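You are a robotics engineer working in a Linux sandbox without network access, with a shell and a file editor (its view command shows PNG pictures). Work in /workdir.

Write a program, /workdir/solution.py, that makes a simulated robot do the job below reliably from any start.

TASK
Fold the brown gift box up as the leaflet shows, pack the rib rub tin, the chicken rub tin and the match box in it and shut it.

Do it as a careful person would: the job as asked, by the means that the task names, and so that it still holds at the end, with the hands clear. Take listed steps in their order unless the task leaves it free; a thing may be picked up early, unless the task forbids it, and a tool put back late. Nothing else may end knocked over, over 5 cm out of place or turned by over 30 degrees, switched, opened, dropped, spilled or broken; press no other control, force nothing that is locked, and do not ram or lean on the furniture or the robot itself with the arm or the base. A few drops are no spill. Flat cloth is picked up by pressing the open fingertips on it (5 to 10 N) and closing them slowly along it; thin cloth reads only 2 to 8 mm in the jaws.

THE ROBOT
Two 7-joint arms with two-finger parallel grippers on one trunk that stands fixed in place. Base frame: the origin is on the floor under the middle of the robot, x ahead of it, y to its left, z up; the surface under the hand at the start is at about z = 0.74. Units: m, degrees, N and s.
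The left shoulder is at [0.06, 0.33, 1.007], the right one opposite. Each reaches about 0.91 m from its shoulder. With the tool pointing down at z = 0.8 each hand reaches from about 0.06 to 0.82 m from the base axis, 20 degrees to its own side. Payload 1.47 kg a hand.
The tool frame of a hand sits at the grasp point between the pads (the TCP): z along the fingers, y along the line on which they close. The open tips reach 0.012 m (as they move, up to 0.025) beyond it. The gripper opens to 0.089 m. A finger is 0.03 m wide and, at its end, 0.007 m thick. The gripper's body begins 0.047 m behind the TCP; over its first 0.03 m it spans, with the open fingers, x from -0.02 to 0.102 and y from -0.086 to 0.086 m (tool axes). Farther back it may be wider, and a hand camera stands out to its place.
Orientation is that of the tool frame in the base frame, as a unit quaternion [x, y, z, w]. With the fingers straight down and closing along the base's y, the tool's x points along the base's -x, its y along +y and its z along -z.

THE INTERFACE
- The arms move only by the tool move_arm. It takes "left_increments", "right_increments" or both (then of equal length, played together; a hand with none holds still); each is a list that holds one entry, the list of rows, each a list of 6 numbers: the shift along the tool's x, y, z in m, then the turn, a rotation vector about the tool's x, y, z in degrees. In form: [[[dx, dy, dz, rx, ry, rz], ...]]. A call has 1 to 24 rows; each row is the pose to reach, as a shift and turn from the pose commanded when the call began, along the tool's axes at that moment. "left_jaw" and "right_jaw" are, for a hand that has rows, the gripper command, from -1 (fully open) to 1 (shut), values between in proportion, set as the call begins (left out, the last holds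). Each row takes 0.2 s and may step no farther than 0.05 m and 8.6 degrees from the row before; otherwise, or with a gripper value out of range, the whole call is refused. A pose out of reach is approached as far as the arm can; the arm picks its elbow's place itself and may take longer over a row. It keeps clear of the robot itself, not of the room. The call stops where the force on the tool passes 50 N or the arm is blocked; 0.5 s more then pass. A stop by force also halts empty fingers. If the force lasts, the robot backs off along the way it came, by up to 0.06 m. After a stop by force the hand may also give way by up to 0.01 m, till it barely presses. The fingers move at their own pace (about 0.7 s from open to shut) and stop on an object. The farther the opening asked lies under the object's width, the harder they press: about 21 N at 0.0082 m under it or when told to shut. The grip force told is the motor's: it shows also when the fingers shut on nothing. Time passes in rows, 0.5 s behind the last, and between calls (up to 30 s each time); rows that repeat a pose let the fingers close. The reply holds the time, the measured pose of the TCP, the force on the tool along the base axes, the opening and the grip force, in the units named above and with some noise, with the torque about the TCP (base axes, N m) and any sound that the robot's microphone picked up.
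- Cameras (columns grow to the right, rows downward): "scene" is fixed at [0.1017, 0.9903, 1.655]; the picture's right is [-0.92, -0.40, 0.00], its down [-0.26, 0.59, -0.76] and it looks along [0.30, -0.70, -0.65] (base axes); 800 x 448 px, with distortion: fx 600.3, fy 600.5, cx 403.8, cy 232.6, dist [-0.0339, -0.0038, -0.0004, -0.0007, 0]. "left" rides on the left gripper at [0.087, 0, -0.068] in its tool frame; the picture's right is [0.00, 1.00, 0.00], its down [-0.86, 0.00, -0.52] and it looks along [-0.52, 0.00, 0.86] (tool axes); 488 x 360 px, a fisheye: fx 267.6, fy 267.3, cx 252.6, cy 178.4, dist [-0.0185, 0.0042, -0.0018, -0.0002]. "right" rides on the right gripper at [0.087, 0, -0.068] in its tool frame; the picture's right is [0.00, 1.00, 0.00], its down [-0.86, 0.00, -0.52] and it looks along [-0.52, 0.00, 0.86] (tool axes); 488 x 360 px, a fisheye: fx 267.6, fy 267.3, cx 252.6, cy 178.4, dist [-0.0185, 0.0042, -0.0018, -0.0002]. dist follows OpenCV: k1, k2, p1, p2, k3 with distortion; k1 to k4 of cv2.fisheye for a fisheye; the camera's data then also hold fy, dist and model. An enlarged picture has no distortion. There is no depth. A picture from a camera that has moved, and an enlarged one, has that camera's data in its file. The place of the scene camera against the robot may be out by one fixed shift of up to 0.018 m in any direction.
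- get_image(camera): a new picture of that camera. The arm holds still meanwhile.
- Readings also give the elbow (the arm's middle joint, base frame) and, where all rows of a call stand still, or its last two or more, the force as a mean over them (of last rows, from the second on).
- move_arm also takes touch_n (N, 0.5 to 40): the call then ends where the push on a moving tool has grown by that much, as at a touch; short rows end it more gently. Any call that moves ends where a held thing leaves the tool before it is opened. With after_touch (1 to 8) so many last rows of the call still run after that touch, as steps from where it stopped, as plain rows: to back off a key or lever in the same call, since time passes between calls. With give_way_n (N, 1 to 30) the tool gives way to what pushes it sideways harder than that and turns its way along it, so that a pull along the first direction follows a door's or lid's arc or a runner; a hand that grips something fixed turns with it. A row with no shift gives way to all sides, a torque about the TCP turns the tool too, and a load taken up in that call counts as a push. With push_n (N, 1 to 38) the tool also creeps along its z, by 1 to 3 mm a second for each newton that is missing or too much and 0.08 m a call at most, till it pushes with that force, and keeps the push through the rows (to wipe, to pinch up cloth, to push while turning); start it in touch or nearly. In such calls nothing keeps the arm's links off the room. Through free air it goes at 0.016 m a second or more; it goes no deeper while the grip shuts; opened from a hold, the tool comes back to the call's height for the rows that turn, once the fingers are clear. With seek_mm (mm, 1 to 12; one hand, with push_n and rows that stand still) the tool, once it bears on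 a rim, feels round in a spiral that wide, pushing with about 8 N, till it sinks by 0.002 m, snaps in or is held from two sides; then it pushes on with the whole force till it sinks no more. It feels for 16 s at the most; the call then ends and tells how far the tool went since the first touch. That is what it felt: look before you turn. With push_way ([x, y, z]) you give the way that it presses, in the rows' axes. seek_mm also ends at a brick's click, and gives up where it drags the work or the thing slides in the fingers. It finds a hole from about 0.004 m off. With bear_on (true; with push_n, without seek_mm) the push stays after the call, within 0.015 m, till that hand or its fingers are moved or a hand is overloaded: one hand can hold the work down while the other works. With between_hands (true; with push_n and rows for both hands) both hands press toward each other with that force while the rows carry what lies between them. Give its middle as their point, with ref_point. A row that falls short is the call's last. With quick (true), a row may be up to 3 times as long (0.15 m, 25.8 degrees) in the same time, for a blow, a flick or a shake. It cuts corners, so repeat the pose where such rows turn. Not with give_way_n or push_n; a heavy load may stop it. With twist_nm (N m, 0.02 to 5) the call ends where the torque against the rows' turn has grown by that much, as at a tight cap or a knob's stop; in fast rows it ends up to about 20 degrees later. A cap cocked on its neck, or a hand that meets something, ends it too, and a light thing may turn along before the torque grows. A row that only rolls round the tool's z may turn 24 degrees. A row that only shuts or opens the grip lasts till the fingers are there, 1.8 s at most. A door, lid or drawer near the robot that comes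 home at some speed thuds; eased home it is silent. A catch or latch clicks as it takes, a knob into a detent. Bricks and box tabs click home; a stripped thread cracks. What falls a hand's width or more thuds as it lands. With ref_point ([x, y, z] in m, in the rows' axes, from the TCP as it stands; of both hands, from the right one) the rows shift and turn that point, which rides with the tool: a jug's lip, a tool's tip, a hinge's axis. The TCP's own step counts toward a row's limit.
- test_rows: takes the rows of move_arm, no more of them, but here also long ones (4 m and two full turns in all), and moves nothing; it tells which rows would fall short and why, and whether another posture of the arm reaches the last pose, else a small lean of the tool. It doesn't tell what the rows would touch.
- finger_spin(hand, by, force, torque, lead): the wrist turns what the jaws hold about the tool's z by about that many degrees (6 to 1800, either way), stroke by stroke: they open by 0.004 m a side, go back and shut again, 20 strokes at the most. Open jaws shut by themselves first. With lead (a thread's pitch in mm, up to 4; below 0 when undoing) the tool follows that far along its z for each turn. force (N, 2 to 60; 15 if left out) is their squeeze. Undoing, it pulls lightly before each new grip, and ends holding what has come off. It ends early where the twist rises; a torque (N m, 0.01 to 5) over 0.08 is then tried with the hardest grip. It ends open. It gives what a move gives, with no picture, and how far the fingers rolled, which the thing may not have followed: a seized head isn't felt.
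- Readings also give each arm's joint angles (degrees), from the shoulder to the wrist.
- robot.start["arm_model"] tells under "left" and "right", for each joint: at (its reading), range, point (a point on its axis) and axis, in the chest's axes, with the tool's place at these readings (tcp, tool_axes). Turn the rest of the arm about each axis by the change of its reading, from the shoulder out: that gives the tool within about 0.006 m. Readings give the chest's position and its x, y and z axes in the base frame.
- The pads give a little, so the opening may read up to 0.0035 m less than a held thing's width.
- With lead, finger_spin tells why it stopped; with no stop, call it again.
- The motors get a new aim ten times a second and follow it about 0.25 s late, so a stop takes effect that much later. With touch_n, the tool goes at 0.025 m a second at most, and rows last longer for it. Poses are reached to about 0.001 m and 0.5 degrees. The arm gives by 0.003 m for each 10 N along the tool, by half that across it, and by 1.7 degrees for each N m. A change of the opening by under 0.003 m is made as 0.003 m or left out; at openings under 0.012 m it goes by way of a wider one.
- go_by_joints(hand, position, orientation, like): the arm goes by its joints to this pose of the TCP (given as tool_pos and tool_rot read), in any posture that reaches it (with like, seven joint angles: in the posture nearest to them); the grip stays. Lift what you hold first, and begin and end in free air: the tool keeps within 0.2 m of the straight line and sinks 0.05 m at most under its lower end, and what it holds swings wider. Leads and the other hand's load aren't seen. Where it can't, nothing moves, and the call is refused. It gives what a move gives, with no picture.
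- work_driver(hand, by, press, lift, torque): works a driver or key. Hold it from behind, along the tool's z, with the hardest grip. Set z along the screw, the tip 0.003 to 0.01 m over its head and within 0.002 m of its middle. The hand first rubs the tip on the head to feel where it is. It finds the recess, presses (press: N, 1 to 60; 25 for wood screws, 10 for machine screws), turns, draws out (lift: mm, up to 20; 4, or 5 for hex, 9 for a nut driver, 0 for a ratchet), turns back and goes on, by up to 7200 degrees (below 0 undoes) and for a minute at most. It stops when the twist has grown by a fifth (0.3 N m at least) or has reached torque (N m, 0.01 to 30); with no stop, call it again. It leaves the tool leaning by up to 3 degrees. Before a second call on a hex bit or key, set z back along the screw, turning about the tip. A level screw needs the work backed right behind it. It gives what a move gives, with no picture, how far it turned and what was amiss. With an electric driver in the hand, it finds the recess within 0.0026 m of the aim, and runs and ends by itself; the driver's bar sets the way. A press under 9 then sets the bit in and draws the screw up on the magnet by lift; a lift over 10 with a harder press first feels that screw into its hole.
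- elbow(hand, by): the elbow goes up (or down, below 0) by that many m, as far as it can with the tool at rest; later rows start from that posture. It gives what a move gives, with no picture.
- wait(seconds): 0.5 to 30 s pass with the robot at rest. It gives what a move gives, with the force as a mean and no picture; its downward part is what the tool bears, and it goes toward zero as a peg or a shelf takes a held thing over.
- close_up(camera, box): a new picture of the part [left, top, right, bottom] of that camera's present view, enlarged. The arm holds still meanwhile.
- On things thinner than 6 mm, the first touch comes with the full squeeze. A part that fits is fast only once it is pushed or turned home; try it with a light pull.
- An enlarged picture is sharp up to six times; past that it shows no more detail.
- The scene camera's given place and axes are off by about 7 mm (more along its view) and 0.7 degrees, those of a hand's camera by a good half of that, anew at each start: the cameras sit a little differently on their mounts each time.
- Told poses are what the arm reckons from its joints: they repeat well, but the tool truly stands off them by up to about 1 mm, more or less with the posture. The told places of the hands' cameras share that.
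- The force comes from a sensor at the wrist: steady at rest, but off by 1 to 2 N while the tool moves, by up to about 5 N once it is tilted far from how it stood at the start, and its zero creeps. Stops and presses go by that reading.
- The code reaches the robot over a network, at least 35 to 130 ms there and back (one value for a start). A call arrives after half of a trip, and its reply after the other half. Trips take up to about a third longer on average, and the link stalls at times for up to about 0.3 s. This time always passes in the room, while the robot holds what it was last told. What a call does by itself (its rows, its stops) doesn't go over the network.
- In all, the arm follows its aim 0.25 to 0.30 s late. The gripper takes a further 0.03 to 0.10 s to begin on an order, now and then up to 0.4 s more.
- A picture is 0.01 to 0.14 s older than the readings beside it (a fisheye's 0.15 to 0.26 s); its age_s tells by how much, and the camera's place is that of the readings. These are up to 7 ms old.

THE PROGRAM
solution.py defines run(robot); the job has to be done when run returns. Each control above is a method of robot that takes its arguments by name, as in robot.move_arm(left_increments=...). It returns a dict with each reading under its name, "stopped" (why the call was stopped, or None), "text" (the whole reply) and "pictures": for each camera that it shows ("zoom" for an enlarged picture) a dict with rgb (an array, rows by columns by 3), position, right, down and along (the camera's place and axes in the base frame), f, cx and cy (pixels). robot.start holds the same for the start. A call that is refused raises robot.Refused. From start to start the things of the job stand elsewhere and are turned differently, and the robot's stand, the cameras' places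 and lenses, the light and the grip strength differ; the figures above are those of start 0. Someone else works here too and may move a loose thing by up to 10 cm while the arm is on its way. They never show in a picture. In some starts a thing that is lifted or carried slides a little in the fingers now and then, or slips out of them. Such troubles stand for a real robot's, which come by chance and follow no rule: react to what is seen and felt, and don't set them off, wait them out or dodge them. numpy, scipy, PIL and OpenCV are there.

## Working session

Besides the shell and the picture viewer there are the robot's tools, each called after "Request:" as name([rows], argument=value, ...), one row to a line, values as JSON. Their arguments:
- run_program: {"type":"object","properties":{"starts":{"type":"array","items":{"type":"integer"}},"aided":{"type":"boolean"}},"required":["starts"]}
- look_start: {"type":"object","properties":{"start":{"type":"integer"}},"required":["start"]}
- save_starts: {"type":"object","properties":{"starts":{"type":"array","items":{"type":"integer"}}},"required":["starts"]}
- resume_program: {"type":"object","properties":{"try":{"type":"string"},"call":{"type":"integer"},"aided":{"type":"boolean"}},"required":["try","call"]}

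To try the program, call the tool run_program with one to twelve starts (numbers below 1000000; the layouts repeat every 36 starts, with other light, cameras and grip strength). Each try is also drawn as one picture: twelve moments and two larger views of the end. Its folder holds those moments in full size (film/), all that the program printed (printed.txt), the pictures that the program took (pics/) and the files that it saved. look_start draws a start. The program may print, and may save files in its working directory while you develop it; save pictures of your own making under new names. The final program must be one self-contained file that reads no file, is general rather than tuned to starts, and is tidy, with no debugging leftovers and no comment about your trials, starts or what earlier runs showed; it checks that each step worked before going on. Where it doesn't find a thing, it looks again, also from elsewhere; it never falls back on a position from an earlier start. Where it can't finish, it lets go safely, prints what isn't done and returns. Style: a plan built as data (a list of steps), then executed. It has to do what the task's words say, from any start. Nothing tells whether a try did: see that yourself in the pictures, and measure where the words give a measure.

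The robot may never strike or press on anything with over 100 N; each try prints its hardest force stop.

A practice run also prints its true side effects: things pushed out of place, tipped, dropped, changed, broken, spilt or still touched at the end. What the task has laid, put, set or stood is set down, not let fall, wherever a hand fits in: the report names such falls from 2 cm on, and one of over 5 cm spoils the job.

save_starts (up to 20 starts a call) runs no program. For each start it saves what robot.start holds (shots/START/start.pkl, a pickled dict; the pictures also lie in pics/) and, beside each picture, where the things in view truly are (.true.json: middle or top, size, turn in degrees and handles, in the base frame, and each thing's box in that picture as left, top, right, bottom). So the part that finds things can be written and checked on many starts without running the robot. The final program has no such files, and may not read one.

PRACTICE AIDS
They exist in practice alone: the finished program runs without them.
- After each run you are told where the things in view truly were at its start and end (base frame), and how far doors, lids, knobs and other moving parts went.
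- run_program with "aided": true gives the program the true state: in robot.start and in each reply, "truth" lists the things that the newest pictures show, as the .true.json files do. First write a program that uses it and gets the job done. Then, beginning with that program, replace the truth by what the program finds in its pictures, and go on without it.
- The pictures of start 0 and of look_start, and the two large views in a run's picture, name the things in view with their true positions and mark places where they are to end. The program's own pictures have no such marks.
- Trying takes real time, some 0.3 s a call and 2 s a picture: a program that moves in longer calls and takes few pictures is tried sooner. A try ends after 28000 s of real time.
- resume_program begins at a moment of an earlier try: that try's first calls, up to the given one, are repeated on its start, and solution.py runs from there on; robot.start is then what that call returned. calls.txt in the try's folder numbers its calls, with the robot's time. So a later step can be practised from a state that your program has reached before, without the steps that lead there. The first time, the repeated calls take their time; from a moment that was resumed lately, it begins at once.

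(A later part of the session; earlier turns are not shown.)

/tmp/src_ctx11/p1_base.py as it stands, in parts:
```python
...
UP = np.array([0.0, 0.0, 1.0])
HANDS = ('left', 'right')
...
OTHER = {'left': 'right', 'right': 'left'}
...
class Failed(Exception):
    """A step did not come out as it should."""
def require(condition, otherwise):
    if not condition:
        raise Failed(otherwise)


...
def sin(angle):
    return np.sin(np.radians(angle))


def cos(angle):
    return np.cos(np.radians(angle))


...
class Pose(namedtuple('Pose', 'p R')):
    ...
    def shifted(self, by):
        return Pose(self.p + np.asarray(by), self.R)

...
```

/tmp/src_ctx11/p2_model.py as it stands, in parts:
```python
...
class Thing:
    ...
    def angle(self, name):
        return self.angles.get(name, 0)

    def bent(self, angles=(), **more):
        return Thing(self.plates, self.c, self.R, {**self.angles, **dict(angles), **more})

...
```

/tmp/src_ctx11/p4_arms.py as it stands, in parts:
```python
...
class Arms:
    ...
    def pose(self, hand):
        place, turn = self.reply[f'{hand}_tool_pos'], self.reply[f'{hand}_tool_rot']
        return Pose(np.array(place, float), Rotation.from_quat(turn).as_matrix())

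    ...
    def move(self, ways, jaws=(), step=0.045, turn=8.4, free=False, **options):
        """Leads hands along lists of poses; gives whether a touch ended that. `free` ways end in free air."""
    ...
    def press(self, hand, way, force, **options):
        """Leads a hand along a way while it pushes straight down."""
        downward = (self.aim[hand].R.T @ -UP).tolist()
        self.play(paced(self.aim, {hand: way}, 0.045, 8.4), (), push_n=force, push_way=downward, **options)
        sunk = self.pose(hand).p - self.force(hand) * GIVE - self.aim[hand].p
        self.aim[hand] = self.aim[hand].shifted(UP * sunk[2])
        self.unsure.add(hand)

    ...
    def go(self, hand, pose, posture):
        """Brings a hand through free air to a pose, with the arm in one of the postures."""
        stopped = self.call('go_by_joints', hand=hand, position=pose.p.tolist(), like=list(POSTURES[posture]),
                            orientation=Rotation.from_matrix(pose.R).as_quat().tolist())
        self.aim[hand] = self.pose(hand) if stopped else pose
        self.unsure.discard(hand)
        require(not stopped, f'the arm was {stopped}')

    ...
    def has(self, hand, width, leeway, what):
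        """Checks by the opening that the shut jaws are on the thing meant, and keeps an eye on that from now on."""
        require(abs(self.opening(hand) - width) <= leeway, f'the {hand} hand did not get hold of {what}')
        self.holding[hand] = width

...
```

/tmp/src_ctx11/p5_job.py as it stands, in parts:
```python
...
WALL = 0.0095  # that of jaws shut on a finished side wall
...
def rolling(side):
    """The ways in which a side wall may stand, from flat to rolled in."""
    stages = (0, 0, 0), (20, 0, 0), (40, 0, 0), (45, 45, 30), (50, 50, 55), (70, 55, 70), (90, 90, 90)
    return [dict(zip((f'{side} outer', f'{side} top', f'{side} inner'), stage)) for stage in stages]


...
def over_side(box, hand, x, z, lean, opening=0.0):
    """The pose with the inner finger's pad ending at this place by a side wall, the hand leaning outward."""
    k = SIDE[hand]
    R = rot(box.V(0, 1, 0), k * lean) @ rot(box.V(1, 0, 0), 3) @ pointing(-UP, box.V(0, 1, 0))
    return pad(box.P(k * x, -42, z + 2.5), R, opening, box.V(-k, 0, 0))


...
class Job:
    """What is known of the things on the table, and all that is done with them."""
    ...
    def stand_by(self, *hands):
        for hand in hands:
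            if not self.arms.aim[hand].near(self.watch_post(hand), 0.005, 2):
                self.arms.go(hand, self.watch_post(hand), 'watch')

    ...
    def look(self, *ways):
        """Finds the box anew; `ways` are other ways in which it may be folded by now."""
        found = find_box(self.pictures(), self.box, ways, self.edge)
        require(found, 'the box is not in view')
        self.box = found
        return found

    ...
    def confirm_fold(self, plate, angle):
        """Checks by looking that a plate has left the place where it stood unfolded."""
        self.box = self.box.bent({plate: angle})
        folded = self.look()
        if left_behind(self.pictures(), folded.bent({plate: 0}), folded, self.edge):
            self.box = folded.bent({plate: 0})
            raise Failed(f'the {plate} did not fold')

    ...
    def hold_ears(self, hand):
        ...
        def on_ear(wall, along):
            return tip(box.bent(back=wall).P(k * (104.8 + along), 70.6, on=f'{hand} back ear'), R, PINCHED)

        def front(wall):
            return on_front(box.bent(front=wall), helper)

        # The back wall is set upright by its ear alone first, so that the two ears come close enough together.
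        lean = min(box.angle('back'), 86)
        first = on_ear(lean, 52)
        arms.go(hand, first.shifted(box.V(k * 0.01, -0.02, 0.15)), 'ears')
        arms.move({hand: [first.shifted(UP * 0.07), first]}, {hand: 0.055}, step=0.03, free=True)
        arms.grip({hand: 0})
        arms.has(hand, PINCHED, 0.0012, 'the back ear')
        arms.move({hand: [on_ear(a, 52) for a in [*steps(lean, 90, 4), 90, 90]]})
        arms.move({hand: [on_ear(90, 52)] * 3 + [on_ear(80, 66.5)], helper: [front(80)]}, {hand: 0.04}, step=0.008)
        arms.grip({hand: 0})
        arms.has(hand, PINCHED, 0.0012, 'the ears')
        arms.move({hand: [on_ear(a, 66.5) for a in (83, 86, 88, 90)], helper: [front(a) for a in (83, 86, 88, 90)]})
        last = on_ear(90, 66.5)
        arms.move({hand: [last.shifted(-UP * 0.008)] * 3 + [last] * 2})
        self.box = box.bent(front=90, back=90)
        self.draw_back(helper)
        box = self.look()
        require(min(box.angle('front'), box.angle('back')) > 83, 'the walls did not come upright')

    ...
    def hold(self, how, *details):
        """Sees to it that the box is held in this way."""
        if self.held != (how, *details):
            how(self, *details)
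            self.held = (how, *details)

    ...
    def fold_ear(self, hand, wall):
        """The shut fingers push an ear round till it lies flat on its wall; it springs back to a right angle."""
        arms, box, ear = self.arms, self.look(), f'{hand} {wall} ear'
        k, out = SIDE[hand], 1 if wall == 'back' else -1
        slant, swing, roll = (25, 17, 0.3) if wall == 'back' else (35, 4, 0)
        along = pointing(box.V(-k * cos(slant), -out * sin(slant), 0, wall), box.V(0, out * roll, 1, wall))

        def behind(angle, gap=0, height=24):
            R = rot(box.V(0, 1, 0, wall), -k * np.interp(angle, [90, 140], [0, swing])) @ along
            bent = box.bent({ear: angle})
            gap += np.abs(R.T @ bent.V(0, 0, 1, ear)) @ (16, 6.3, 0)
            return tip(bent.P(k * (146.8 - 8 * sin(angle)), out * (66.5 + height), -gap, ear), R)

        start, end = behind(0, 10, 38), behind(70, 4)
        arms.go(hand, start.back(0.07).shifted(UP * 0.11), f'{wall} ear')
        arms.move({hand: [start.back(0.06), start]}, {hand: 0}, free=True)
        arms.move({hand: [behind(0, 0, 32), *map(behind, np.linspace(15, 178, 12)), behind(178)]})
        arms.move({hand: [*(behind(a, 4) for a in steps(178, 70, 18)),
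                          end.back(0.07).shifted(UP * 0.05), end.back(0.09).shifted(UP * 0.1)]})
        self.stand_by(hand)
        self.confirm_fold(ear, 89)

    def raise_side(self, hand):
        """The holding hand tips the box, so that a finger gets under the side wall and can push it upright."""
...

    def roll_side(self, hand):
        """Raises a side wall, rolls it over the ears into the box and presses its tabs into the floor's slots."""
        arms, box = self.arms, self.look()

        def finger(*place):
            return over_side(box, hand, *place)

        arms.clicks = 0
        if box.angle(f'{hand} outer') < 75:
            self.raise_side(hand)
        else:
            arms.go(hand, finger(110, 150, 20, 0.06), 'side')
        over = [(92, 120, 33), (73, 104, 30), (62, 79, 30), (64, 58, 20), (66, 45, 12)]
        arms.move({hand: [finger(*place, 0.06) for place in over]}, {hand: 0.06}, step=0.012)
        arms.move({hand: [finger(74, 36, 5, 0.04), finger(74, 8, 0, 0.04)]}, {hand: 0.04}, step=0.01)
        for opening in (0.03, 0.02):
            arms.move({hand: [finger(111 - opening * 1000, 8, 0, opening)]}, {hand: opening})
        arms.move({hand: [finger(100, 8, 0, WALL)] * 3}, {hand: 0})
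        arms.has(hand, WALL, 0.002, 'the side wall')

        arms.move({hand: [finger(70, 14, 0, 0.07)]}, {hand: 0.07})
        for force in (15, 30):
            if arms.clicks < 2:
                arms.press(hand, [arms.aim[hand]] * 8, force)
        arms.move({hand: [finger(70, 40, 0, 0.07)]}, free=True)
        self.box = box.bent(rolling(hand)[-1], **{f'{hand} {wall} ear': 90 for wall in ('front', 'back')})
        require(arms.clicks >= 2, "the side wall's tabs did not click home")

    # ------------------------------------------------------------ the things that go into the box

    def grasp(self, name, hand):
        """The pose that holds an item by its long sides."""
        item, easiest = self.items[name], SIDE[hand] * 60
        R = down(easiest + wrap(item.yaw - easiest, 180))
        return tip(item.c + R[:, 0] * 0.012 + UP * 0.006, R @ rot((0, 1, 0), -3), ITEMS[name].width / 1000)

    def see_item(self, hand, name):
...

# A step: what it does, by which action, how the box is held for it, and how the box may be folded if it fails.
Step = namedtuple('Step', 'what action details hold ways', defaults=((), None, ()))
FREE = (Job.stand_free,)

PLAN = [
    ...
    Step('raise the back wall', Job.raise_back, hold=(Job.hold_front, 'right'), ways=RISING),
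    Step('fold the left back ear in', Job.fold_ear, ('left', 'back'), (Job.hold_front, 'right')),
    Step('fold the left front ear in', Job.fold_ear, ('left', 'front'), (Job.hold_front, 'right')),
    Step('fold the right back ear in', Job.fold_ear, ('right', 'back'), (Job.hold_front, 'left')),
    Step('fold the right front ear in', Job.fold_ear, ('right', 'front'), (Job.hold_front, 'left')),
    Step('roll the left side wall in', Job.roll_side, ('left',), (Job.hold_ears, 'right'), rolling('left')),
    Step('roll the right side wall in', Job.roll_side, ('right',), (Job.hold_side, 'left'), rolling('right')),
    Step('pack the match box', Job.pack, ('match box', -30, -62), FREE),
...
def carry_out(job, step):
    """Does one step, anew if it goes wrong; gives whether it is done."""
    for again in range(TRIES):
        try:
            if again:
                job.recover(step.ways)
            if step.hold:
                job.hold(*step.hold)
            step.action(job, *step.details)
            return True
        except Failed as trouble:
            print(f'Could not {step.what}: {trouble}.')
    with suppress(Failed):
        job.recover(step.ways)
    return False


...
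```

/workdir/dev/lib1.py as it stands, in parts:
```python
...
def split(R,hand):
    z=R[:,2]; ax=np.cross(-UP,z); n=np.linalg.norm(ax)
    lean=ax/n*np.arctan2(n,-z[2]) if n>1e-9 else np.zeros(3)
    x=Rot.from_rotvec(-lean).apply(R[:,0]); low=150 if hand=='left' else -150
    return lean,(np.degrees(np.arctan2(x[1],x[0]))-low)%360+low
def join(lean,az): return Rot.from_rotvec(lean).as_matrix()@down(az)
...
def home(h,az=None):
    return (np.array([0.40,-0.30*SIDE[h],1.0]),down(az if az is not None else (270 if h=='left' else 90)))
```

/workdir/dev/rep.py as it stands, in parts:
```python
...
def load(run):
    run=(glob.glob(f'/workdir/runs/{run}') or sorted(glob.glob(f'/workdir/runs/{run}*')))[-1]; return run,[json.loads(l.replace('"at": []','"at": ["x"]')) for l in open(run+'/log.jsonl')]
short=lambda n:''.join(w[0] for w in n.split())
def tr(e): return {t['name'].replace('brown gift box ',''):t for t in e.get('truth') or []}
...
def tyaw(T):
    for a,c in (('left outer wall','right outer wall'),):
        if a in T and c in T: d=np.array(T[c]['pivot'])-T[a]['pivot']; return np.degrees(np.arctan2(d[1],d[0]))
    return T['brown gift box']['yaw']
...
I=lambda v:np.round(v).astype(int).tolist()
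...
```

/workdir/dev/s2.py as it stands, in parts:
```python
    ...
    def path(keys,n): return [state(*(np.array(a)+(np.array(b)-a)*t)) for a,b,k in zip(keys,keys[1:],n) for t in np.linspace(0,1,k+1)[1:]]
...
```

```bash
cd /workdir && cat > /tmp/rs2.py <<'E'
import sys,glob
sys.path.insert(0,'/workdir/dev')
from rep import *
for run in sys.argv[1:]:
    _,L=load(run); T={}; cnt=0; print(run)
    for e in L:
        if e['kind']=='call':
            T.update(tr(e)); at=e['at'][0].split(':')[0]
            if e['call']=='move_arm' and (at=='roll_side' or (at=='raise_side' and len(e['args'])>1 and cnt==0)):
                A={short(n):t['now'] for n,t in T.items() if 'now' in t}
                b=T['brown gift box']; r=e['r']; y=np.radians(tyaw(T)); d=(np.array(r['left_tool_pos'])-b['centre'])*1000
                print('  ',e['n'],at,' '.join(f"{k}={A[k]}" for k in ('fw','bw','lfe','lbe','rfe','rbe','low','lwt','liw')),'tilt',b.get('tilt'),'tool',I([np.cos(y)*d[0]+np.sin(y)*d[1],-np.sin(y)*d[0]+np.cos(y)*d[1],d[2]]),'F',r['left_contact_force'])
                if at=='roll_side': cnt+=1
                if cnt>=8: break
E
python3 /tmp/rs2.py 059_start146 053_start122 059_start147 | cut -c1-200
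```

```text
059_start146
   167 raise_side fw=91.4 bw=86.9 lfe=89.1 lbe=86.8 rfe=89.9 rbe=90.0 low=0.2 lwt=-0.0 liw=-0.0 tilt 10 tool [-318, -40, 12] F [1.8, -0.2, 0.2]
   169 raise_side fw=91.4 bw=87.0 lfe=89.4 lbe=86.8 rfe=90.1 rbe=90.1 low=85.4 lwt=6.2 liw=5.7 tilt 1 tool [-127, -44, 139] F [0.8, 0.5, -0.5]
   170 roll_side fw=91.1 bw=87.0 lfe=89.6 lbe=89.5 rfe=90.8 rbe=90.7 low=89.5 lwt=67.4 liw=62.5 tilt 0 tool [-99, -41, 61] F [-0.4, -0.9, 1.7]
   171 roll_side fw=91.1 bw=87.0 lfe=89.6 lbe=89.4 rfe=90.3 rbe=90.4 low=88.6 lwt=76.8 liw=80.6 tilt 0 tool [-92, -42, 34] F [-0.5, -1.2, 0.2]
   172 roll_side fw=91.1 bw=87.0 lfe=89.6 lbe=89.5 rfe=89.7 rbe=89.6 low=89.0 lwt=73.8 liw=90.3 tilt 1 tool [-95, -42, 31] F [0.0, -0.5, -0.7]
   173 roll_side fw=91.1 bw=87.0 lfe=89.6 lbe=89.5 rfe=90.2 rbe=90.1 low=89.5 lwt=68.4 liw=103.2 tilt 0 tool [-99, -42, 34] F [0.0, -0.5, -1.5]
   174 roll_side fw=91.1 bw=87.0 lfe=89.6 lbe=89.5 rfe=90.2 rbe=90.1 low=89.5 lwt=68.4 liw=103.2 tilt 0 tool [-99, -42, 33] F [-0.1, -0.6, -1.1]
   175 roll_side fw=91.1 bw=87.0 lfe=89.6 lbe=89.6 rfe=90.6 rbe=90.6 low=90.0 lwt=69.3 liw=110.7 tilt 0 tool [-105, -42, 33] F [-0.6, 0.0, -0.6]
   176 roll_side fw=91.1 bw=87.0 lfe=89.5 lbe=89.4 rfe=89.7 rbe=89.7 low=88.1 lwt=61.4 liw=90.8 tilt 0 tool [-103, -43, 33] F [-0.2, -1.3, -0.3]
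   177 roll_side fw=91.1 bw=87.0 lfe=89.5 lbe=89.4 rfe=89.8 rbe=89.8 low=88.4 lwt=77.6 liw=74.4 tilt 0 tool [-101, -43, 30] F [-5.0, 0.0, 14.5]
053_start122
   147 raise_side fw=91.3 bw=89.6 lfe=89.0 lbe=83.8 rfe=90.0 rbe=90.0 low=0.1 lwt=-0.1 liw=0.1 tilt 10 tool [-320, -43, 13] F [-0.6, 0.9, 0.0]
   149 raise_side fw=91.3 bw=89.5 lfe=89.4 lbe=83.8 rfe=90.2 rbe=90.2 low=83.9 lwt=6.7 liw=6.1 tilt 0 tool [-130, -43, 141] F [-0.4, 1.2, 0.3]
   150 roll_side fw=91.0 bw=89.2 lfe=89.6 lbe=89.6 rfe=91.2 rbe=91.1 low=89.3 lwt=74.4 liw=57.9 tilt 0 tool [-102, -41, 62] F [-0.2, 0.0, 2.5]
   151 roll_side fw=90.9 bw=89.2 lfe=89.6 lbe=89.5 rfe=90.2 rbe=90.1 low=89.2 lwt=97.6 liw=61.3 tilt 0 tool [-94, -42, 33] F [0.2, -1.0, 1.2]
   152 roll_side fw=90.9 bw=89.2 lfe=89.6 lbe=89.6 rfe=88.8 rbe=88.7 low=89.3 lwt=97.5 liw=64.9 tilt 0 tool [-95, -43, 34] F [0.6, -1.7, 0.1]
   153 roll_side fw=90.9 bw=89.2 lfe=89.6 lbe=89.5 rfe=88.4 rbe=88.4 low=89.2 lwt=83.5 liw=84.1 tilt 0 tool [-98, -44, 35] F [0.6, -3.8, 1.4]
   154 roll_side fw=90.8 bw=89.2 lfe=89.6 lbe=89.6 rfe=89.1 rbe=89.1 low=90.0 lwt=71.3 liw=108.8 tilt 0 tool [-105, -44, 36] F [-0.4, -2.1, 4.5]
   155 roll_side fw=90.8 bw=89.2 lfe=89.6 lbe=89.6 rfe=89.5 rbe=89.5 low=89.8 lwt=77.1 liw=102.2 tilt 0 tool [-106, -44, 34] F [0.0, 0.3, 0.5]
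   156 roll_side fw=90.7 bw=89.2 lfe=90.0 lbe=90.0 rfe=89.8 rbe=89.9 low=90.3 lwt=86.7 liw=92.7 tilt 0 tool [-105, -43, 30] F [-5.6, 1.6, 16.1]
   157 roll_side fw=90.8 bw=89.2 lfe=89.6 lbe=89.6 rfe=90.0 rbe=90.0 low=89.6 lwt=86.8 liw=92.7 tilt 0 tool [-105, -43, 58] F [-0.4, 0.4, 0.1]
059_start147
   139 raise_side fw=91.1 bw=87.4 lfe=89.4 lbe=83.6 rfe=90.0 rbe=90.0 low=0.2 lwt=-0.0 liw=-0.0 tilt 10 tool [-317, -43, 12] F [-1.4, -1.2, 1.3]
   141 raise_side fw=91.1 bw=87.4 lfe=89.4 lbe=83.6 rfe=90.1 rbe=90.1 low=85.8 lwt=6.4 liw=5.8 tilt 0 tool [-128, -44, 141] F [-0.8, 0.0, 0.8]
   142 roll_side fw=91.0 bw=87.4 lfe=89.7 lbe=89.7 rfe=90.4 rbe=90.3 low=90.1 lwt=98.9 liw=26.8 tilt 0 tool [-100, -42, 61] F [-1.0, -0.7, 3.4]
   143 roll_side fw=91.0 bw=87.4 lfe=89.6 lbe=89.6 rfe=89.6 rbe=89.5 low=90.0 lwt=98.5 liw=56.9 tilt 0 tool [-93, -44, 33] F [0.7, -0.9, 0.9]
   144 roll_side fw=91.0 bw=87.4 lfe=89.6 lbe=89.6 rfe=90.0 rbe=89.9 low=89.5 lwt=97.4 liw=64.7 tilt 0 tool [-96, -44, 33] F [0.6, 0.3, 1.3]
   145 roll_side fw=90.8 bw=87.4 lfe=89.6 lbe=89.5 rfe=90.1 rbe=90.1 low=89.2 lwt=84.9 liw=82.2 tilt 0 tool [-99, -45, 34] F [0.3, -1.6, 2.4]
   146 roll_side fw=90.7 bw=87.4 lfe=89.6 lbe=89.6 rfe=90.5 rbe=90.5 low=90.0 lwt=70.7 liw=109.3 tilt 0 tool [-106, -45, 35] F [-0.9, 1.2, 3.9]
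   147 roll_side fw=90.7 bw=87.4 lfe=89.6 lbe=89.6 rfe=90.1 rbe=90.0 low=89.7 lwt=78.3 liw=101.0 tilt 0 tool [-103, -44, 33] F [0.3, 0.1, 0.6]
   148 roll_side fw=90.7 bw=87.4 lfe=90.0 lbe=90.0 rfe=90.0 rbe=90.1 low=90.3 lwt=86.9 liw=92.5 tilt 0 tool [-102, -44, 29] F [-5.4, 1.2, 15.0]
   149 roll_side fw=90.7 bw=87.4 lfe=89.6 lbe=89.6 rfe=90.0 rbe=90.0 low=89.6 lwt=87.0 liw=92.5 tilt 0 tool [-104, -45, 59] F [0.4, 0.1, -0.1]
```

View /workdir/runs/059_start146/film/07_306s.png

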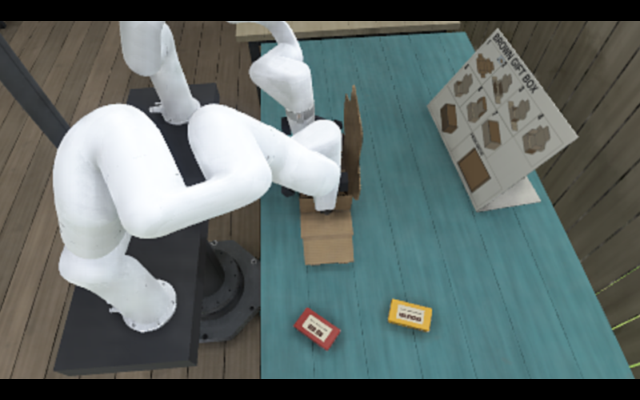

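```bash
cd /workdir && cat > /tmp/rs3.py <<'E'
import sys,glob
sys.path.insert(0,'/workdir/dev')
from rep import *
rows=[]
for run in sorted(sum([glob.glob(f'/workdir/runs/{p}*_start*') for p in sys.argv[1:]],[])):
    try: _,L=load(run.split('/')[-1])
    except Exception as ex: continue
    T={};prev='';before=None
    for e in L:
        if e['kind']=='call':
            T.update(tr(e)); at=e['at'][0].split(':')[0]
            if e['call']=='move_arm':
                A={short(n):t['now'] for n,t in T.items() if 'now' in t}
                if at=='roll_side' and prev=='raise_side' and before['lwt' if 'left_increments' in e['args'] else 'rwt']<20:
                    s='l' if 'left_increments' in e['args'] else 'r'
                    rows.append((s,before['fw'],before['bw'],A['fw'],A[s+'wt'],run.split('/')[-1]))
                prev=at; before=A
for s in 'lr':
    R=sorted([r for r in rows if r[0]==s],key=lambda r:-r[1])
    print(s,len(R)); print(' '.join(f"{r[1]}/{r[2]}:{r[4]:.0f}" for r in R))
E
python3 /tmp/rs3.py 04 05
```

```text
l 46
91.4/87.0:67 91.3/89.5:74 91.1/86.6:99 91.1/88.1:99 91.1/88.0:99 91.1/86.6:99 91.1/86.3:99 91.1/87.3:99 91.1/87.2:99 91.1/87.4:99 91.0/88.1:99 91.0/87.1:99 91.0/86.8:99 91.0/88.3:99 91.0/87.2:99 91.0/87.2:99 91.0/88.2:99 91.0/88.0:99 91.0/88.0:100 91.0/87.7:99 90.9/88.0:99 90.9/87.6:99 90.9/88.0:99 90.9/87.7:99 90.9/88.2:99 90.9/88.1:99 90.9/87.8:100 90.9/87.2:99 90.9/87.0:99 90.8/87.2:99 90.8/88.4:100 90.8/88.0:100 90.8/88.0:100 90.8/86.2:98 90.8/87.9:99 90.8/87.7:99 90.8/87.6:100 90.8/87.5:99 90.8/87.8:99 90.7/87.4:99 90.7/87.8:100 90.7/88.2:100 90.7/87.3:98 90.7/88.1:100 90.6/87.6:100 90.5/87.2:99
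r 45
90.9/87.8:99 90.8/87.5:100 90.7/89.0:100 90.7/87.6:99 90.7/87.5:100 90.7/87.4:99 90.7/87.5:100 90.7/87.5:99 90.6/87.9:99 90.6/87.5:100 90.6/87.9:99 90.6/87.9:100 90.6/87.5:100 90.6/87.6:99 90.6/87.7:100 90.6/87.5:100 90.5/87.5:100 90.5/87.5:99 90.5/87.6:99 90.5/87.9:99 90.5/87.7:100 90.5/87.5:99 90.5/87.6:100 90.5/87.6:100 90.4/87.6:100 90.4/87.9:99 90.4/87.5:100 90.3/87.5:99 90.3/87.7:100 90.3/87.5:99 90.3/87.6:100 90.3/87.5:100 90.2/87.6:100 90.2/87.6:99 90.2/87.5:99 90.2/87.5:100 90.1/87.6:100 90.1/87.8:100 90.1/87.5:100 90.1/87.5:100 90.0/87.6:98 90.0/87.5:100 89.9/87.6:100 89.9/87.6:100 89.8/87.5:100
```

```bash
cd /workdir && python3 - <<'E'
p='src/p5_job.py'; s=open(p).read()
def rep(a,b):
    global s
    assert s.count(a)==1,(s.count(a),a)
    s=s.replace(a,b)
rep("""[on_ear(80, 66.5)], helper: [front(80)]}""","""[on_ear(80, 66.5)], helper: [front(78)]}""")
rep("""        last = on_ear(90, 66.5)
        arms.move({hand: [last.shifted(-UP * 0.008)] * 3 + [last] * 2})
""","""        # With its ear right on the floor a wall leans inward, into the side wall's way, so the hand rises a little.
        arms.move({hand: [on_ear(90, 66.5).shifted(-UP * 0.008)] * 3})
        arms.move({hand: [arms.aim[hand].shifted(UP * (arms.pose(hand).p[2] + 0.002 - arms.aim[hand].p[2]))] * 2})
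""")
rep("""        self.stand_by(hand)
        self.confirm_fold(ear, 89)
""","""        self.stand_by(hand)
        self.confirm_fold(ear, 89)
        require(np.linalg.norm(self.box.c - box.c) < 0.008, 'the box slid away from the finger')
""")
a=s.index("    def roll_side(self, hand):"); b=s.index("    # ------------------------------------------------------------ the things that go into the box")
s=s[:a]+'''    def seat_side(self, hand):
        """The jaws squeeze a rolled side wall together, and the palm presses its tabs into the floor's slots."""
        arms, box = self.arms, self.box
        arms.move({hand: [over_side(box, hand, 74, 8, 0, 0.04)] * 2}, {hand: 0.04}, step=0.01)
        for opening in (0.03, 0.02):
            arms.move({hand: [over_side(box, hand, 111 - opening * 1000, 8, 0, opening)]}, {hand: opening})
        arms.move({hand: [over_side(box, hand, 100, 8, 0, WALL)] * 3}, {hand: 0})
        arms.has(hand, WALL, 0.002, 'the side wall')
        arms.move({hand: [over_side(box, hand, 70, 14, 0, 0.07)]}, {hand: 0.07})
        for force in (15, 30):
            if arms.clicks < 2:
                arms.press(hand, [arms.aim[hand]] * 8, force)

    def roll_side(self, hand):
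        """Raises a side wall and rolls it over the ears into the box, till its tabs click home."""
        arms, box = self.arms, self.look()

        def fingers(opening, *places):
            return {hand: [over_side(box, hand, *place, opening) for place in places]}, {hand: opening}

        if box.angle(f'{hand} top') < 20:
            self.raise_side(hand)
            arms.move(*fingers(0.06, (92, 120, 33), (73, 104, 30)), step=0.012)
        else:
            arms.go(hand, over_side(box, hand, 170, 170, 45, 0.085), 'side')
            arms.move(*fingers(0.085, (160, 150, 45), (125, 105, 45), (90, 108, 45), (56, 109, 45)), step=0.012)
        arms.move(*fingers(0.06, (62, 79, 30), (64, 58, 20), (66, 45, 12)), step=0.012)
        arms.move(*fingers(0.04, (74, 36, 5)), step=0.01)
        arms.clicks = 0
        for _ in range(3):
            if arms.clicks < 2:
                self.seat_side(hand)
        arms.move(*fingers(0.07, (70, 40, 0)), free=True)
        self.box = box.bent(rolling(hand)[-1], **{f'{hand} {wall} ear': 90 for wall in ('front', 'back')})
        require(arms.clicks >= 2, "the side wall's tabs did not click home")

'''+s[b:]
rep("""# A step: what it does, by which action, how the box is held for it, and how the box may be folded if it fails.
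Step = namedtuple('Step', 'what action details hold ways', defaults=((), None, ()))
FREE = (Job.stand_free,)
""","""# A step: what it does, by which action, how the box is held for it, how the box may be folded if it fails,
# and which earlier steps are done over if it keeps failing.
Step = namedtuple('Step', 'what action details hold ways needs', defaults=((), None, (), ()))
FREE = (Job.stand_free,)
EARS = {side: [Step(f'fold the {side} {wall} ear in', Job.fold_ear, (side, wall), (Job.hold_front, OTHER[side]))
               for wall in ('back', 'front')] for side in HANDS}
""")
rep("""    Step('fold the left back ear in', Job.fold_ear, ('left', 'back'), (Job.hold_front, 'right')),
    Step('fold the left front ear in', Job.fold_ear, ('left', 'front'), (Job.hold_front, 'right')),
    Step('fold the right back ear in', Job.fold_ear, ('right', 'back'), (Job.hold_front, 'left')),
    Step('fold the right front ear in', Job.fold_ear, ('right', 'front'), (Job.hold_front, 'left')),
    Step('roll the left side wall in', Job.roll_side, ('left',), (Job.hold_ears, 'right'), rolling('left')),
""","""    *EARS['left'],
    *EARS['right'],
    Step('roll the left side wall in', Job.roll_side, ('left',), (Job.hold_ears, 'right'), rolling('left'),
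         EARS['right']),
""")
rep("""            if step.hold:
                job.hold(*step.hold)
            step.action(job, *step.details)
            return True
""","""            for part in [*step.needs, step] if again == 2 else [step]:
                if part.hold:
                    job.hold(*part.hold)
                part.action(job, *part.details)
            return True
""")
open(p,'w').write(s)
E
cat dev/build.py; grep -n "clicks" src/*.py
```

```text
"""build.py [final] [stop=N] [from=RUN:STEP] [extra=file]"""
import sys,json,glob
A=dict(a.split('=') if '=' in a else (a,1) for a in sys.argv[1:])
src=''.join(open(f).read() for f in sorted(glob.glob('/workdir/src/p*.py')))
if 'final' not in A:
    d=open('/workdir/dev/dbg.py').read()
    if 'stop' in A: d=d.replace('STOP = 99',f"STOP = {A['stop']}")
    if 'from' in A:
        run,step=A['from'].split(':'); run=sorted(glob.glob(f'/workdir/runs/{run}*'))[-1]
        S=[e for e in map(json.loads,open(run+'/log.jsonl')) if e['kind']=='step' and e['step']==int(step)][0]
        d=d.replace('RESUME = None','RESUME = '+repr(S)); print(run,'call',S['n'],S['what'])
    src+=d
    if 'extra' in A: src+=open(A['extra']).read()
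compile(src,'solution.py','exec'); open('/workdir/solution.py','w').write(src); print(len(src.split('\n')),'lines')
src/p4_arms.py:51:        self.clicks = 0
src/p4_arms.py:69:        self.clicks += self.reply['text'].count('click')
src/p5_job.py:488:            if arms.clicks < 2:
src/p5_job.py:506:        arms.clicks = 0
src/p5_job.py:508:            if arms.clicks < 2:
src/p5_job.py:512:        require(arms.clicks >= 2, "the side wall's tabs did not click home")
```

```bash
cd /workdir && python3 - <<'E'
p='src/p5_job.py'; s=open(p).read()
s=s.replace("""        arms.clicks = 0
        for _ in range(3):""","""        for _ in range(3):""").replace("""        if box.angle(f'{hand} top') < 20:""","""        arms.clicks = 0
        if box.angle(f'{hand} top') < 20:""")
open(p,'w').write(s)
E
cat dev/dbg.py; python3 dev/build.py from=059_start146:8 stop=10
```

```text
# ---- development harness
import json, sys, time
RESUME = None
STOP = 99
TRUE = {'front': 'front wall', 'back': 'back wall', 'lid': 'lid', 'flap': 'tuck flap'}
for _s in HANDS:
    TRUE.update({f'{_s} front ear': f'{_s} front ear', f'{_s} back ear': f'{_s} back ear', f'{_s} outer': f'{_s} outer wall', f'{_s} top': f'{_s} wall top', f'{_s} inner': f'{_s} inner wall', f'{_s} wing': f'{_s} lid wing'})
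def _plain(v):
    if isinstance(v, Thing): return dict(c=v.c.tolist(), R=v.R.tolist(), a={k: float(x) for k, x in v.angles.items()})
    if isinstance(v, (np.ndarray, np.generic)): return v.tolist()
    if callable(v): return v.__name__
    return str(v)
class Tap:
    def __init__(s, robot):
        s._r = robot; s.start = robot.start; s.Refused = robot.Refused; s.n = RESUME['n'] if RESUME else 0; s.f = open('log.jsonl', 'w'); s.t = robot.start['time']
    def log(s, **d): s.f.write(json.dumps(dict(n=s.n, **d), default=_plain) + '\n'); s.f.flush()
    def __getattr__(s, name):
        def f(**k):
            fr = sys._getframe(); at = []
            while fr:
                if fr.f_code.co_name in vars(Job): at.append(f'{fr.f_code.co_name}:{fr.f_lineno}')
                fr = fr.f_back
            aim = {h: [*s.job.arms.aim[h].p, *Rotation.from_matrix(s.job.arms.aim[h].R).as_quat()] for h in HANDS}
            try: r = getattr(s._r, name)(**k)
            except s.Refused as e: s.log(kind='refused', at=at, call=name, why=str(e)); raise
            s.n += 1; s.t = r.get('time', s.t)
            last = {a: (b[0][-1] if a.endswith('increments') else b) for a, b in k.items()}
            s.log(kind='call', at=at, call=name, args=last, aim=aim, truth=r.get('truth'), heard=[l for l in r['text'].split('\n') if l.startswith(('heard', 'stops so'))], more=[l for l in r['text'].split('\n') if not l.startswith(('heard', 'stops so', 'left_', 'right_', 'time', 'chest', 'stopped'))],
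                  r={a: b for a, b in r.items() if a.startswith(('left_', 'right_', 'time', 'stopped'))})
            return r
        return f
_find_box, _fit, _find_item, _find_packed, _fit_item = find_box, fit, find_item, find_packed, fit_item
def run(robot):
    global find_box, fit, find_item, find_packed, fit_item
    tap = Tap(robot); job = tap.job = Job(tap); arms = job.arms; first = 0; fits = []
    def fit(*a, **k): fits.append(_fit(*a, **k)); return fits[-1]
    def find_box(views, guess, *a, **k):
        fits.clear(); t = time.process_time(); r = _find_box(views, guess, *a, **k)
        tap.log(kind='look', guess=guess, box=r, found=([f for f in fits if f.thing is r] or fits)[-1].found, wrong=([f for f in fits if f.thing is r] or fits)[-1].wrong, fits=len(fits), cpu=time.process_time() - t, mounts=arms.mounts, hands=[v.hand for v in views]); return r
    def find_item(views, name, *a, **k):
        fits.clear(); r = _find_item(views, name, *a, **k); tap.log(kind='item', name=name, item=r, fits=[(f.found, f.wrong) for f in fits]); return r
    def find_packed(views, name, box):
        r = _find_packed(views, name, box); tap.log(kind='packed', name=name, at=r); return r
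    def fit_item(views, guess):
        r = _fit_item(views, guess)
        if guess.c[2] > TABLE + 0.01: tap.log(kind='inhand', guess=guess, item=r.thing, found=r.found, wrong=r.wrong)
        return r
    if RESUME:
        S = RESUME; first = S['step']; mk = lambda plates, d: Thing(plates, d['c'], np.array(d['R']), d['a'])
        job.edge = S['edge']; job.box = mk(BLANK.plates, S['box']); job.items = {n: mk(block(*ITEMS[n][1:]).plates, d) for n, d in S['items'].items()}
        S['held'] = ['hold_front', 'right'] if S['held'] == ['hold_front'] else S['held']; job.held = S['held'] and (S['held'][0] and getattr(Job, S['held'][0]), *S['held'][1:]); arms.holding = S['holding']; arms.unsure = set(S['unsure'])
        arms.aim = {h: Pose(np.array(p), np.array(R)) for h, (p, R) in S['aim'].items()}; arms.mounts = {h: np.array(m) for h, m in S['mounts'].items()}
        for k, v in S.get('more', {}).items(): setattr(job, k, v)
    for i, step in list(enumerate(PLAN))[first:STOP]:
        tap.log(kind='step', step=i, what=step.what, t=tap.t, edge=job.edge, box=job.box, items=job.items, held=job.held, holding=arms.holding, unsure=list(arms.unsure), aim=arms.aim, mounts=arms.mounts,
                more={k: v for k, v in vars(job).items() if k in ('packed',)})
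        if not carry_out(job, step): print('GAVE UP at', i); return
    tap.log(kind='step', step=min(STOP, len(PLAN)), what='end', t=tap.t, edge=job.edge, box=job.box, items=job.items, held=job.held, holding=arms.holding, unsure=list(arms.unsure), aim=arms.aim, mounts=arms.mounts)
    print('end', tap.t)
/workdir/runs/059_start146 call 151 roll the left side wall in
1574 lines
```

Request:
resume_program(try="059_start146", call=151, aided=true)

```text
start 146: the program ran to its end; ended at 352 s after 53 calls; force stops 0; side effects: rub box left side is still touched; rub box left inner is still touched; picture: runs/060_start146/film.png
truly, at the start (base frame, m): brown gift box middle [0.535, -0.001, 0.741], turned -152.0 degrees; rib rub tin middle [0.447, -0.421, 0.748], turned 140.0 degrees; brown gift box inside top [0.537, -0.004, 0.743], turned -152.0 degrees; chicken rub tin middle [0.661, -0.411, 0.748], turned 159.0 degrees; match box middle [0.428, 0.262, 0.748], turned 93.0 degrees; brown gift box front wall middle [0.488, 0.09, 0.741], turned to 0.0 degrees (shut 90.0, open 0.0); brown gift box right front ear middle [0.369, 0.027, 0.741], turned to -0.0 degrees (shut 90.0, open 0.0); brown gift box right outer wall middle [0.407, -0.068, 0.741], turned to 0.0 degrees (shut 90.0, open 0.0); brown gift box left front ear middle [0.608, 0.152, 0.741], turned to -0.0 degrees (shut 90.0, open 0.0); brown gift box right wall top middle [0.372, -0.087, 0.741], turned to 0.0 degrees (shut 90.0, open 0.0); brown gift box left outer wall middle [0.664, 0.067, 0.741], turned to 0.0 degrees (shut 90.0, open 0.0); brown gift box back wall middle [0.583, -0.092, 0.741], turned to -0.0 degrees (shut 90.0, open 0.0); brown gift box right inner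 wall middle [0.337, -0.105, 0.741], turned to 0.0 degrees (shut 90.0, open 0.0); brown gift box right back ear middle [0.463, -0.153, 0.741], turned to 0.0 degrees (shut 90.0, open 0.0); brown gift box left wall top middle [0.699, 0.086, 0.741], turned to 0.0 degrees (shut 90.0, open 0.0); brown gift box right lid wing middle [0.521, -0.24, 0.741], turned to 0.0 degrees (shut 90.0, open 0.0)
truly, at the end (base frame, m): brown gift box middle [0.495, -0.007, 0.742], turned -92.0 degrees; rib rub tin middle [0.447, -0.421, 0.748], turned 140.0 degrees; brown gift box inside top [0.499, -0.007, 0.743], turned -92.0 degrees; chicken rub tin middle [0.661, -0.411, 0.748], turned 159.0 degrees; match box middle [0.428, 0.465, 0.748], turned 93.0 degrees; brown gift box right front ear middle [0.454, -0.11, 0.777], turned to 89.6 degrees (shut 90.0, open 0.0); brown gift box left front ear middle [0.462, 0.1, 0.777], turned to 89.6 degrees (shut 90.0, open 0.0); brown gift box left wall top middle [0.499, 0.098, 0.815], turned to 88.5 degrees (shut 90.0, open 0.0); brown gift box right wall top middle [0.491, -0.112, 0.815], turned to 86.9 degrees (shut 90.0, open 0.0); brown gift box right outer wall middle [0.491, -0.115, 0.778], turned to 89.6 degrees (shut 90.0, open 0.0); brown gift box right inner wall middle [0.491, -0.108, 0.779], turned to 92.6 degrees (shut 90.0, open 0.0); brown gift box left inner wall middle [0.498, 0.095, 0.779], turned to 91.9 degrees (shut 90.0, open 0.0); brown gift box left outer wall middle [0.499, 0.102, 0.778], turned to 89.7 degrees (shut 90.0, open 0.0); brown gift box right back ear middle [0.528, -0.113, 0.777], turned to 89.6 degrees (shut 90.0, open 0.0); brown gift box left back ear middle [0.536, 0.097, 0.777], turned to 89.6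 degrees (shut 90.0, open 0.0); brown gift box front wall middle [0.428, -0.004, 0.778], turned to 89.6 degrees (shut 90.0, open 0.0)
truly, parts that move: brown gift box front wall turns from 90 (shut) to 0 (open) degrees: 0 at the start, 0 to 91.4 on the way, 89.6 at the end; brown gift box right front ear turns from 90 (shut) to 0 (open) degrees: -0 at the start, -1 to 172 on the way, 89.6 at the end; brown gift box right outer wall turns from 90 (shut) to 0 (open) degrees: 0 at the start, 0 to 90.3 on the way, 89.6 at the end; brown gift box left front ear turns from 90 (shut) to 0 (open) degrees: -0 at the start, -1 to 172 on the way, 89.6 at the end; brown gift box right wall top turns from 90 (shut) to 0 (open) degrees: 0 at the start, 0 to 99.5 on the way, 86.9 at the end; brown gift box left outer wall turns from 90 (shut) to 0 (open) degrees: 0 at the start, -0.3 to 90.3 on the way, 89.7 at the end; brown gift box back wall turns from 90 (shut) to 0 (open) degrees: -0 at the start, -0 to 88.4 on the way, 87.4 at the end; brown gift box right inner wall turns from 90 (shut) to 0 (open) degrees: 0 at the start, 0 to 108.4 on the way, 92.6 at the end
end 351.8
```

```bash
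cd /workdir && python3 /tmp/rs3.py 060; python3 dev/rep.py 060_start146 8 9 -v | cut -c1-170 | sed -n 3,40p; cat > /tmp/ex1.py <<'E'

_seat = Job.seat_side
_n = {'left': 0, 'right': 0}
def seat_side(self, hand):
    _n[hand] += 1
    if _n[hand] == 1: raise Failed('forced')
    _seat(self, hand)
Job.seat_side = seat_side
E
python3 dev/build.py from=059_start153:8 stop=10 extra=/tmp/ex1.py
```

```text
l 1
90.8/87.9:37
r 1
89.6/87.4:35
  #154 look 299/0 at [498, -2] -91 err [-1, 1] -0.2  | lfe=89 fw=71 lbe=87 rfe=89 bw=66 rbe=91
  #155 271s hold_ears:943 r e=[0, 0, 1] 0.2 F=[0, 0, 0] o=0.0  | [499, -3, 742] -91.0 
  #156 273s hold_ears:944 r e=[0, 0, 0] 0.2 F=[0, 0, 0] o=54.7  | [499, -3, 742] -91.0 
  #157 274s hold_ears:945 r e=[0, 0, 0] 0.4 F=[-1, 1, 0] o=2.9  | [499, -3, 742] -91.0 
  #158 276s hold_ears:947 r e=[1, 1, 6] 0.8 F=[-5, 0, 9] o=2.9  | [499, -3, 742] -91.0 bw=82
  #159 279s hold_ears:948 l e=[0, 0, 0] 0.1 F=[0, -1, 0] o=2.9 r e=[0, 0, 0] 0.3 F=[0, 0, 0] o=40.0  | [498, -3, 741] -91.0 fw=78 bw=76
  #160 280s hold_ears:949 r e=[0, 0, 0] 0.3 F=[0, 0, 0] o=3.2  | [498, -3, 742] -91.0 
  #161 282s hold_ears:951 l e=[-1, 0, 1] 0.8 F=[-2, 0, 2] o=3.2 r e=[1, 0, 2] 0.6 F=[2, -1, 1] o=3.2  | [498, -4, 742] -92.0 fw=88 bw=85
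  #162 283s hold_ears:953 r e=[1, 1, 6] 0.4 F=[-1, -1, 13] o=3.2 q=[-8, 27, 35, 124, -28, 36, -132]  | [496, -3, 741] -91.0 fw=91 bw=88
  #163 284s hold_ears:954 r e=[0, -1, -1] 0.3 F=[0, -1, 0] o=3.2  | [496, -4, 742] -92.0 
  #164 285s draw_back:887 l e=[-1, 0, 0] 0.3 F=[0, 0, -1] o=30.7  | [496, -4, 743] -91.0 
  #165 287s draw_back:890 l e=[0, 0, -1] 0.1 F=[-1, 0, 0] o=30.7  | [496, -3, 743] -91.0 
  #166 291s stand_by:814 l e=[0, 0, 0] 0.2 F=[0, 0, 0] o=30.7  | [496, -4, 743] -91.0 
  #169 look 237/2 at [496, -6] -92 err [0, -2] -0.4  | 
  #170 296s raise_side:1160 l e=[0, 0, 0] 0.2 F=[2, 0, 0] o=30.7  | [496, -4, 743] -91.0 
  #171 298s raise_side:1161 l e=[0, 1, 0] 0.2 F=[2, 0, 0] o=0.0 r e=[0, 0, 1] 0.4 F=[0, 0, 0] o=2.9  | [497, -6, 764] -92.0 row=8
  #172 299s raise_side:1162 l e=[0, 0, 0] 0.3 F=[2, 0, 0] o=0.0  | [497, -6, 764] -92.0 
  #173 302s raise_side:1165 l e=[0, 0, 1] 0.3 F=[1, 0, 0] o=0.0 r e=[0, -1, 1] 0.0 F=[0, -1, 0] o=2.9  | [496, -4, 744] -91.0 row=0 liw=6 lwt=6 low=86
  #174 304s roll_side:1190 l e=[0, 0, 1] 0.5 F=[0, 2, 1] o=60.0  | [495, -6, 742] -91.0 lwt=37 liw=14 low=90 lbe=90
  #175 306s roll_side:1194 l e=[0, -1, 1] 0.1 F=[0, -1, 2] o=60.0  | [495, -4, 742] -91.0 lwt=100 liw=25
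  #176 306s roll_side:1195 l e=[0, 0, 0] 0.3 F=[0, -2, 0] o=40.3  | [496, -2, 743] -91.0 liw=40
  #177 308s seat_side:1170 l e=[0, 0, 0] 0.2 F=[0, -2, 0] o=40.3  | [497, -3, 743] -92.0 liw=56
  #178 309s seat_side:1172 l e=[0, 0, 1] 0.3 F=[0, 0, 0] o=32.8  | [497, -3, 743] -92.0 liw=68 lwt=92
  #179 310s seat_side:1172 l e=[0, 0, 1] 0.5 F=[-1, -1, 2] o=25.3  | [497, -3, 742] -92.0 liw=79 lwt=87
  #180 311s seat_side:1173 l e=[1, 1, 1] 0.2 F=[-1, 1, 2] o=9.1  | [497, -5, 742] -92.0 liw=109 lwt=71
  #181 313s seat_side:1175 l e=[0, 0, 0] 0.2 F=[-1, 0, 0] o=70.4  | [496, -4, 742] -91.0 liw=100 lwt=80
  #182 315s seat_side:1178 l e=[2, -1, -5] 0.4 F=[-4, 1, 15] o=70.4  heard: click, click | [496, -4, 742] -92.0 liw=91 lwt=88
  #183 316s roll_side:1199 l e=[0, 0, -2] 0.1 F=[0, 0, -1] o=70.4  | [496, -4, 742] -91.0 
## 9 roll the right side wall in t=316 n=183
/workdir/runs/059_start153 call 158 roll the left side wall in
1582 lines
```

Request:
resume_program(try="059_start153", call=158, aided=true)

```text
start 153: the program ran to its end; ended at 550 s after 164 calls; force stops 0; side effects: rub box left side is still touched; rub box left inner is still touched; picture: runs/061_start153/film.png
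truly, at the start (base frame, m): brown gift box middle [0.38, -0.03, 0.741], turned -84.0 degrees; rib rub tin middle [0.429, -0.397, 0.748], turned -113.0 degrees; brown gift box inside top [0.383, -0.03, 0.743], turned -84.0 degrees; chicken rub tin middle [0.624, -0.298, 0.748], turned 91.0 degrees; match box middle [0.488, 0.281, 0.748], turned 157.0 degrees; brown gift box left back ear middle [0.467, 0.114, 0.741], turned to 0.0 degrees (shut 90.0, open 0.0); brown gift box left outer wall middle [0.365, 0.114, 0.741], turned to 0.0 degrees (shut 90.0, open 0.0); brown gift box left wall top middle [0.361, 0.154, 0.741], turned to 0.0 degrees (shut 90.0, open 0.0); brown gift box right inner wall middle [0.401, -0.253, 0.741], turned to 0.0 degrees (shut 90.0, open 0.0); brown gift box left inner wall middle [0.358, 0.193, 0.741], turned to 0.0 degrees (shut 90.0, open 0.0); brown gift box right wall top middle [0.398, -0.214, 0.741], turned to 0.0 degrees (shut 90.0, open 0.0); brown gift box left lid wing middle [0.571, 0.114, 0.741], turned to 0.0 degrees (shut 90.0, open 0.0); brown gift box back wall middle [0.482, -0.02, 0.741], turned to -0.0 degrees (shut 90.0, open 0.0); brown gift box right outer wall middle [0.394, -0.174, 0.741], turned to -0.0 degrees (shut 90.0, open 0.0); brown gift box left front ear middle [0.265, 0.094, 0.741], turned to -0.0 degrees (shut 90.0, open 0.0); brown gift box right back ear middle [0.494, -0.154, 0.741], turned to 0.0 degrees (shut 90.0, open 0.0)
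truly, at the end (base frame, m): brown gift box middle [0.495, 0.008, 0.742], turned -89.0 degrees; rib rub tin middle [0.429, -0.397, 0.748], turned -113.0 degrees; brown gift box inside top [0.499, 0.008, 0.743], turned -89.0 degrees; chicken rub tin middle [0.623, -0.424, 0.748], turned 85.0 degrees; match box middle [0.521, 0.442, 0.748], turned 157.0 degrees; brown gift box right front ear middle [0.46, -0.098, 0.777], turned to 89.6 degrees (shut 90.0, open 0.0); brown gift box left front ear middle [0.457, 0.112, 0.777], turned to 89.6 degrees (shut 90.0, open 0.0); brown gift box left wall top middle [0.493, 0.112, 0.815], turned to 87.0 degrees (shut 90.0, open 0.0); brown gift box right wall top middle [0.496, -0.098, 0.815], turned to 87.4 degrees (shut 90.0, open 0.0); brown gift box right outer wall middle [0.496, -0.101, 0.778], turned to 89.6 degrees (shut 90.0, open 0.0); brown gift box right inner wall middle [0.496, -0.094, 0.779], turned to 92.0 degrees (shut 90.0, open 0.0); brown gift box left inner wall middle [0.493, 0.109, 0.779], turned to 93.4 degrees (shut 90.0, open 0.0); brown gift box left outer wall middle [0.493, 0.116, 0.779], turned to 89.7 degrees (shut 90.0, open 0.0); brown gift box right back ear middle [0.533, -0.097, 0.777], turned to 89.6 degrees (shut 90.0, open 0.0); brown gift box left back ear middle [0.53, 0.113, 0.778], turned to 89.6 degrees (shut 90.0, open 0.0); brown gift box front wall middle [0.428, 0.006, 0.778], turned to 89.9 degrees (shut 90.0, open 0.0)
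truly, parts that move: brown gift box left back ear turns from 90 (shut) to 0 (open) degrees: 0 at the start, -3.3 to 166.3 on the way, 89.6 at the end; brown gift box left outer wall turns from 90 (shut) to 0 (open) degrees: 0 at the start, -0.2 to 90.3 on the way, 89.7 at the end; brown gift box left wall top turns from 90 (shut) to 0 (open) degrees: 0 at the start, 0 to 99.4 on the way, 87 at the end; brown gift box right inner wall turns from 90 (shut) to 0 (open) degrees: 0 at the start, 0 to 108.8 on the way, 92 at the end; brown gift box left inner wall turns from 90 (shut) to 0 (open) degrees: 0 at the start, 0 to 109.3 on the way, 93.4 at the end; brown gift box right wall top turns from 90 (shut) to 0 (open) degrees: 0 at the start, 0 to 99.7 on the way, 87.4 at the end; brown gift box left lid wing turns from 90 (shut) to 0 (open) degrees: 0 at the start, 0 to 1.9 on the way, 0.9 at the end; brown gift box back wall turns from 90 (shut) to 0 (open) degrees: -0 at the start, -0 to 88.6 on the way, 87.8 at the end
Could not roll the left side wall in: the right hand did not get hold of the back ear.
Could not roll the left side wall in: the right hand did not get hold of the back ear.
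Could not roll the left side wall in: forced.
Could not roll the right side wall in: forced.
end 550.1
```

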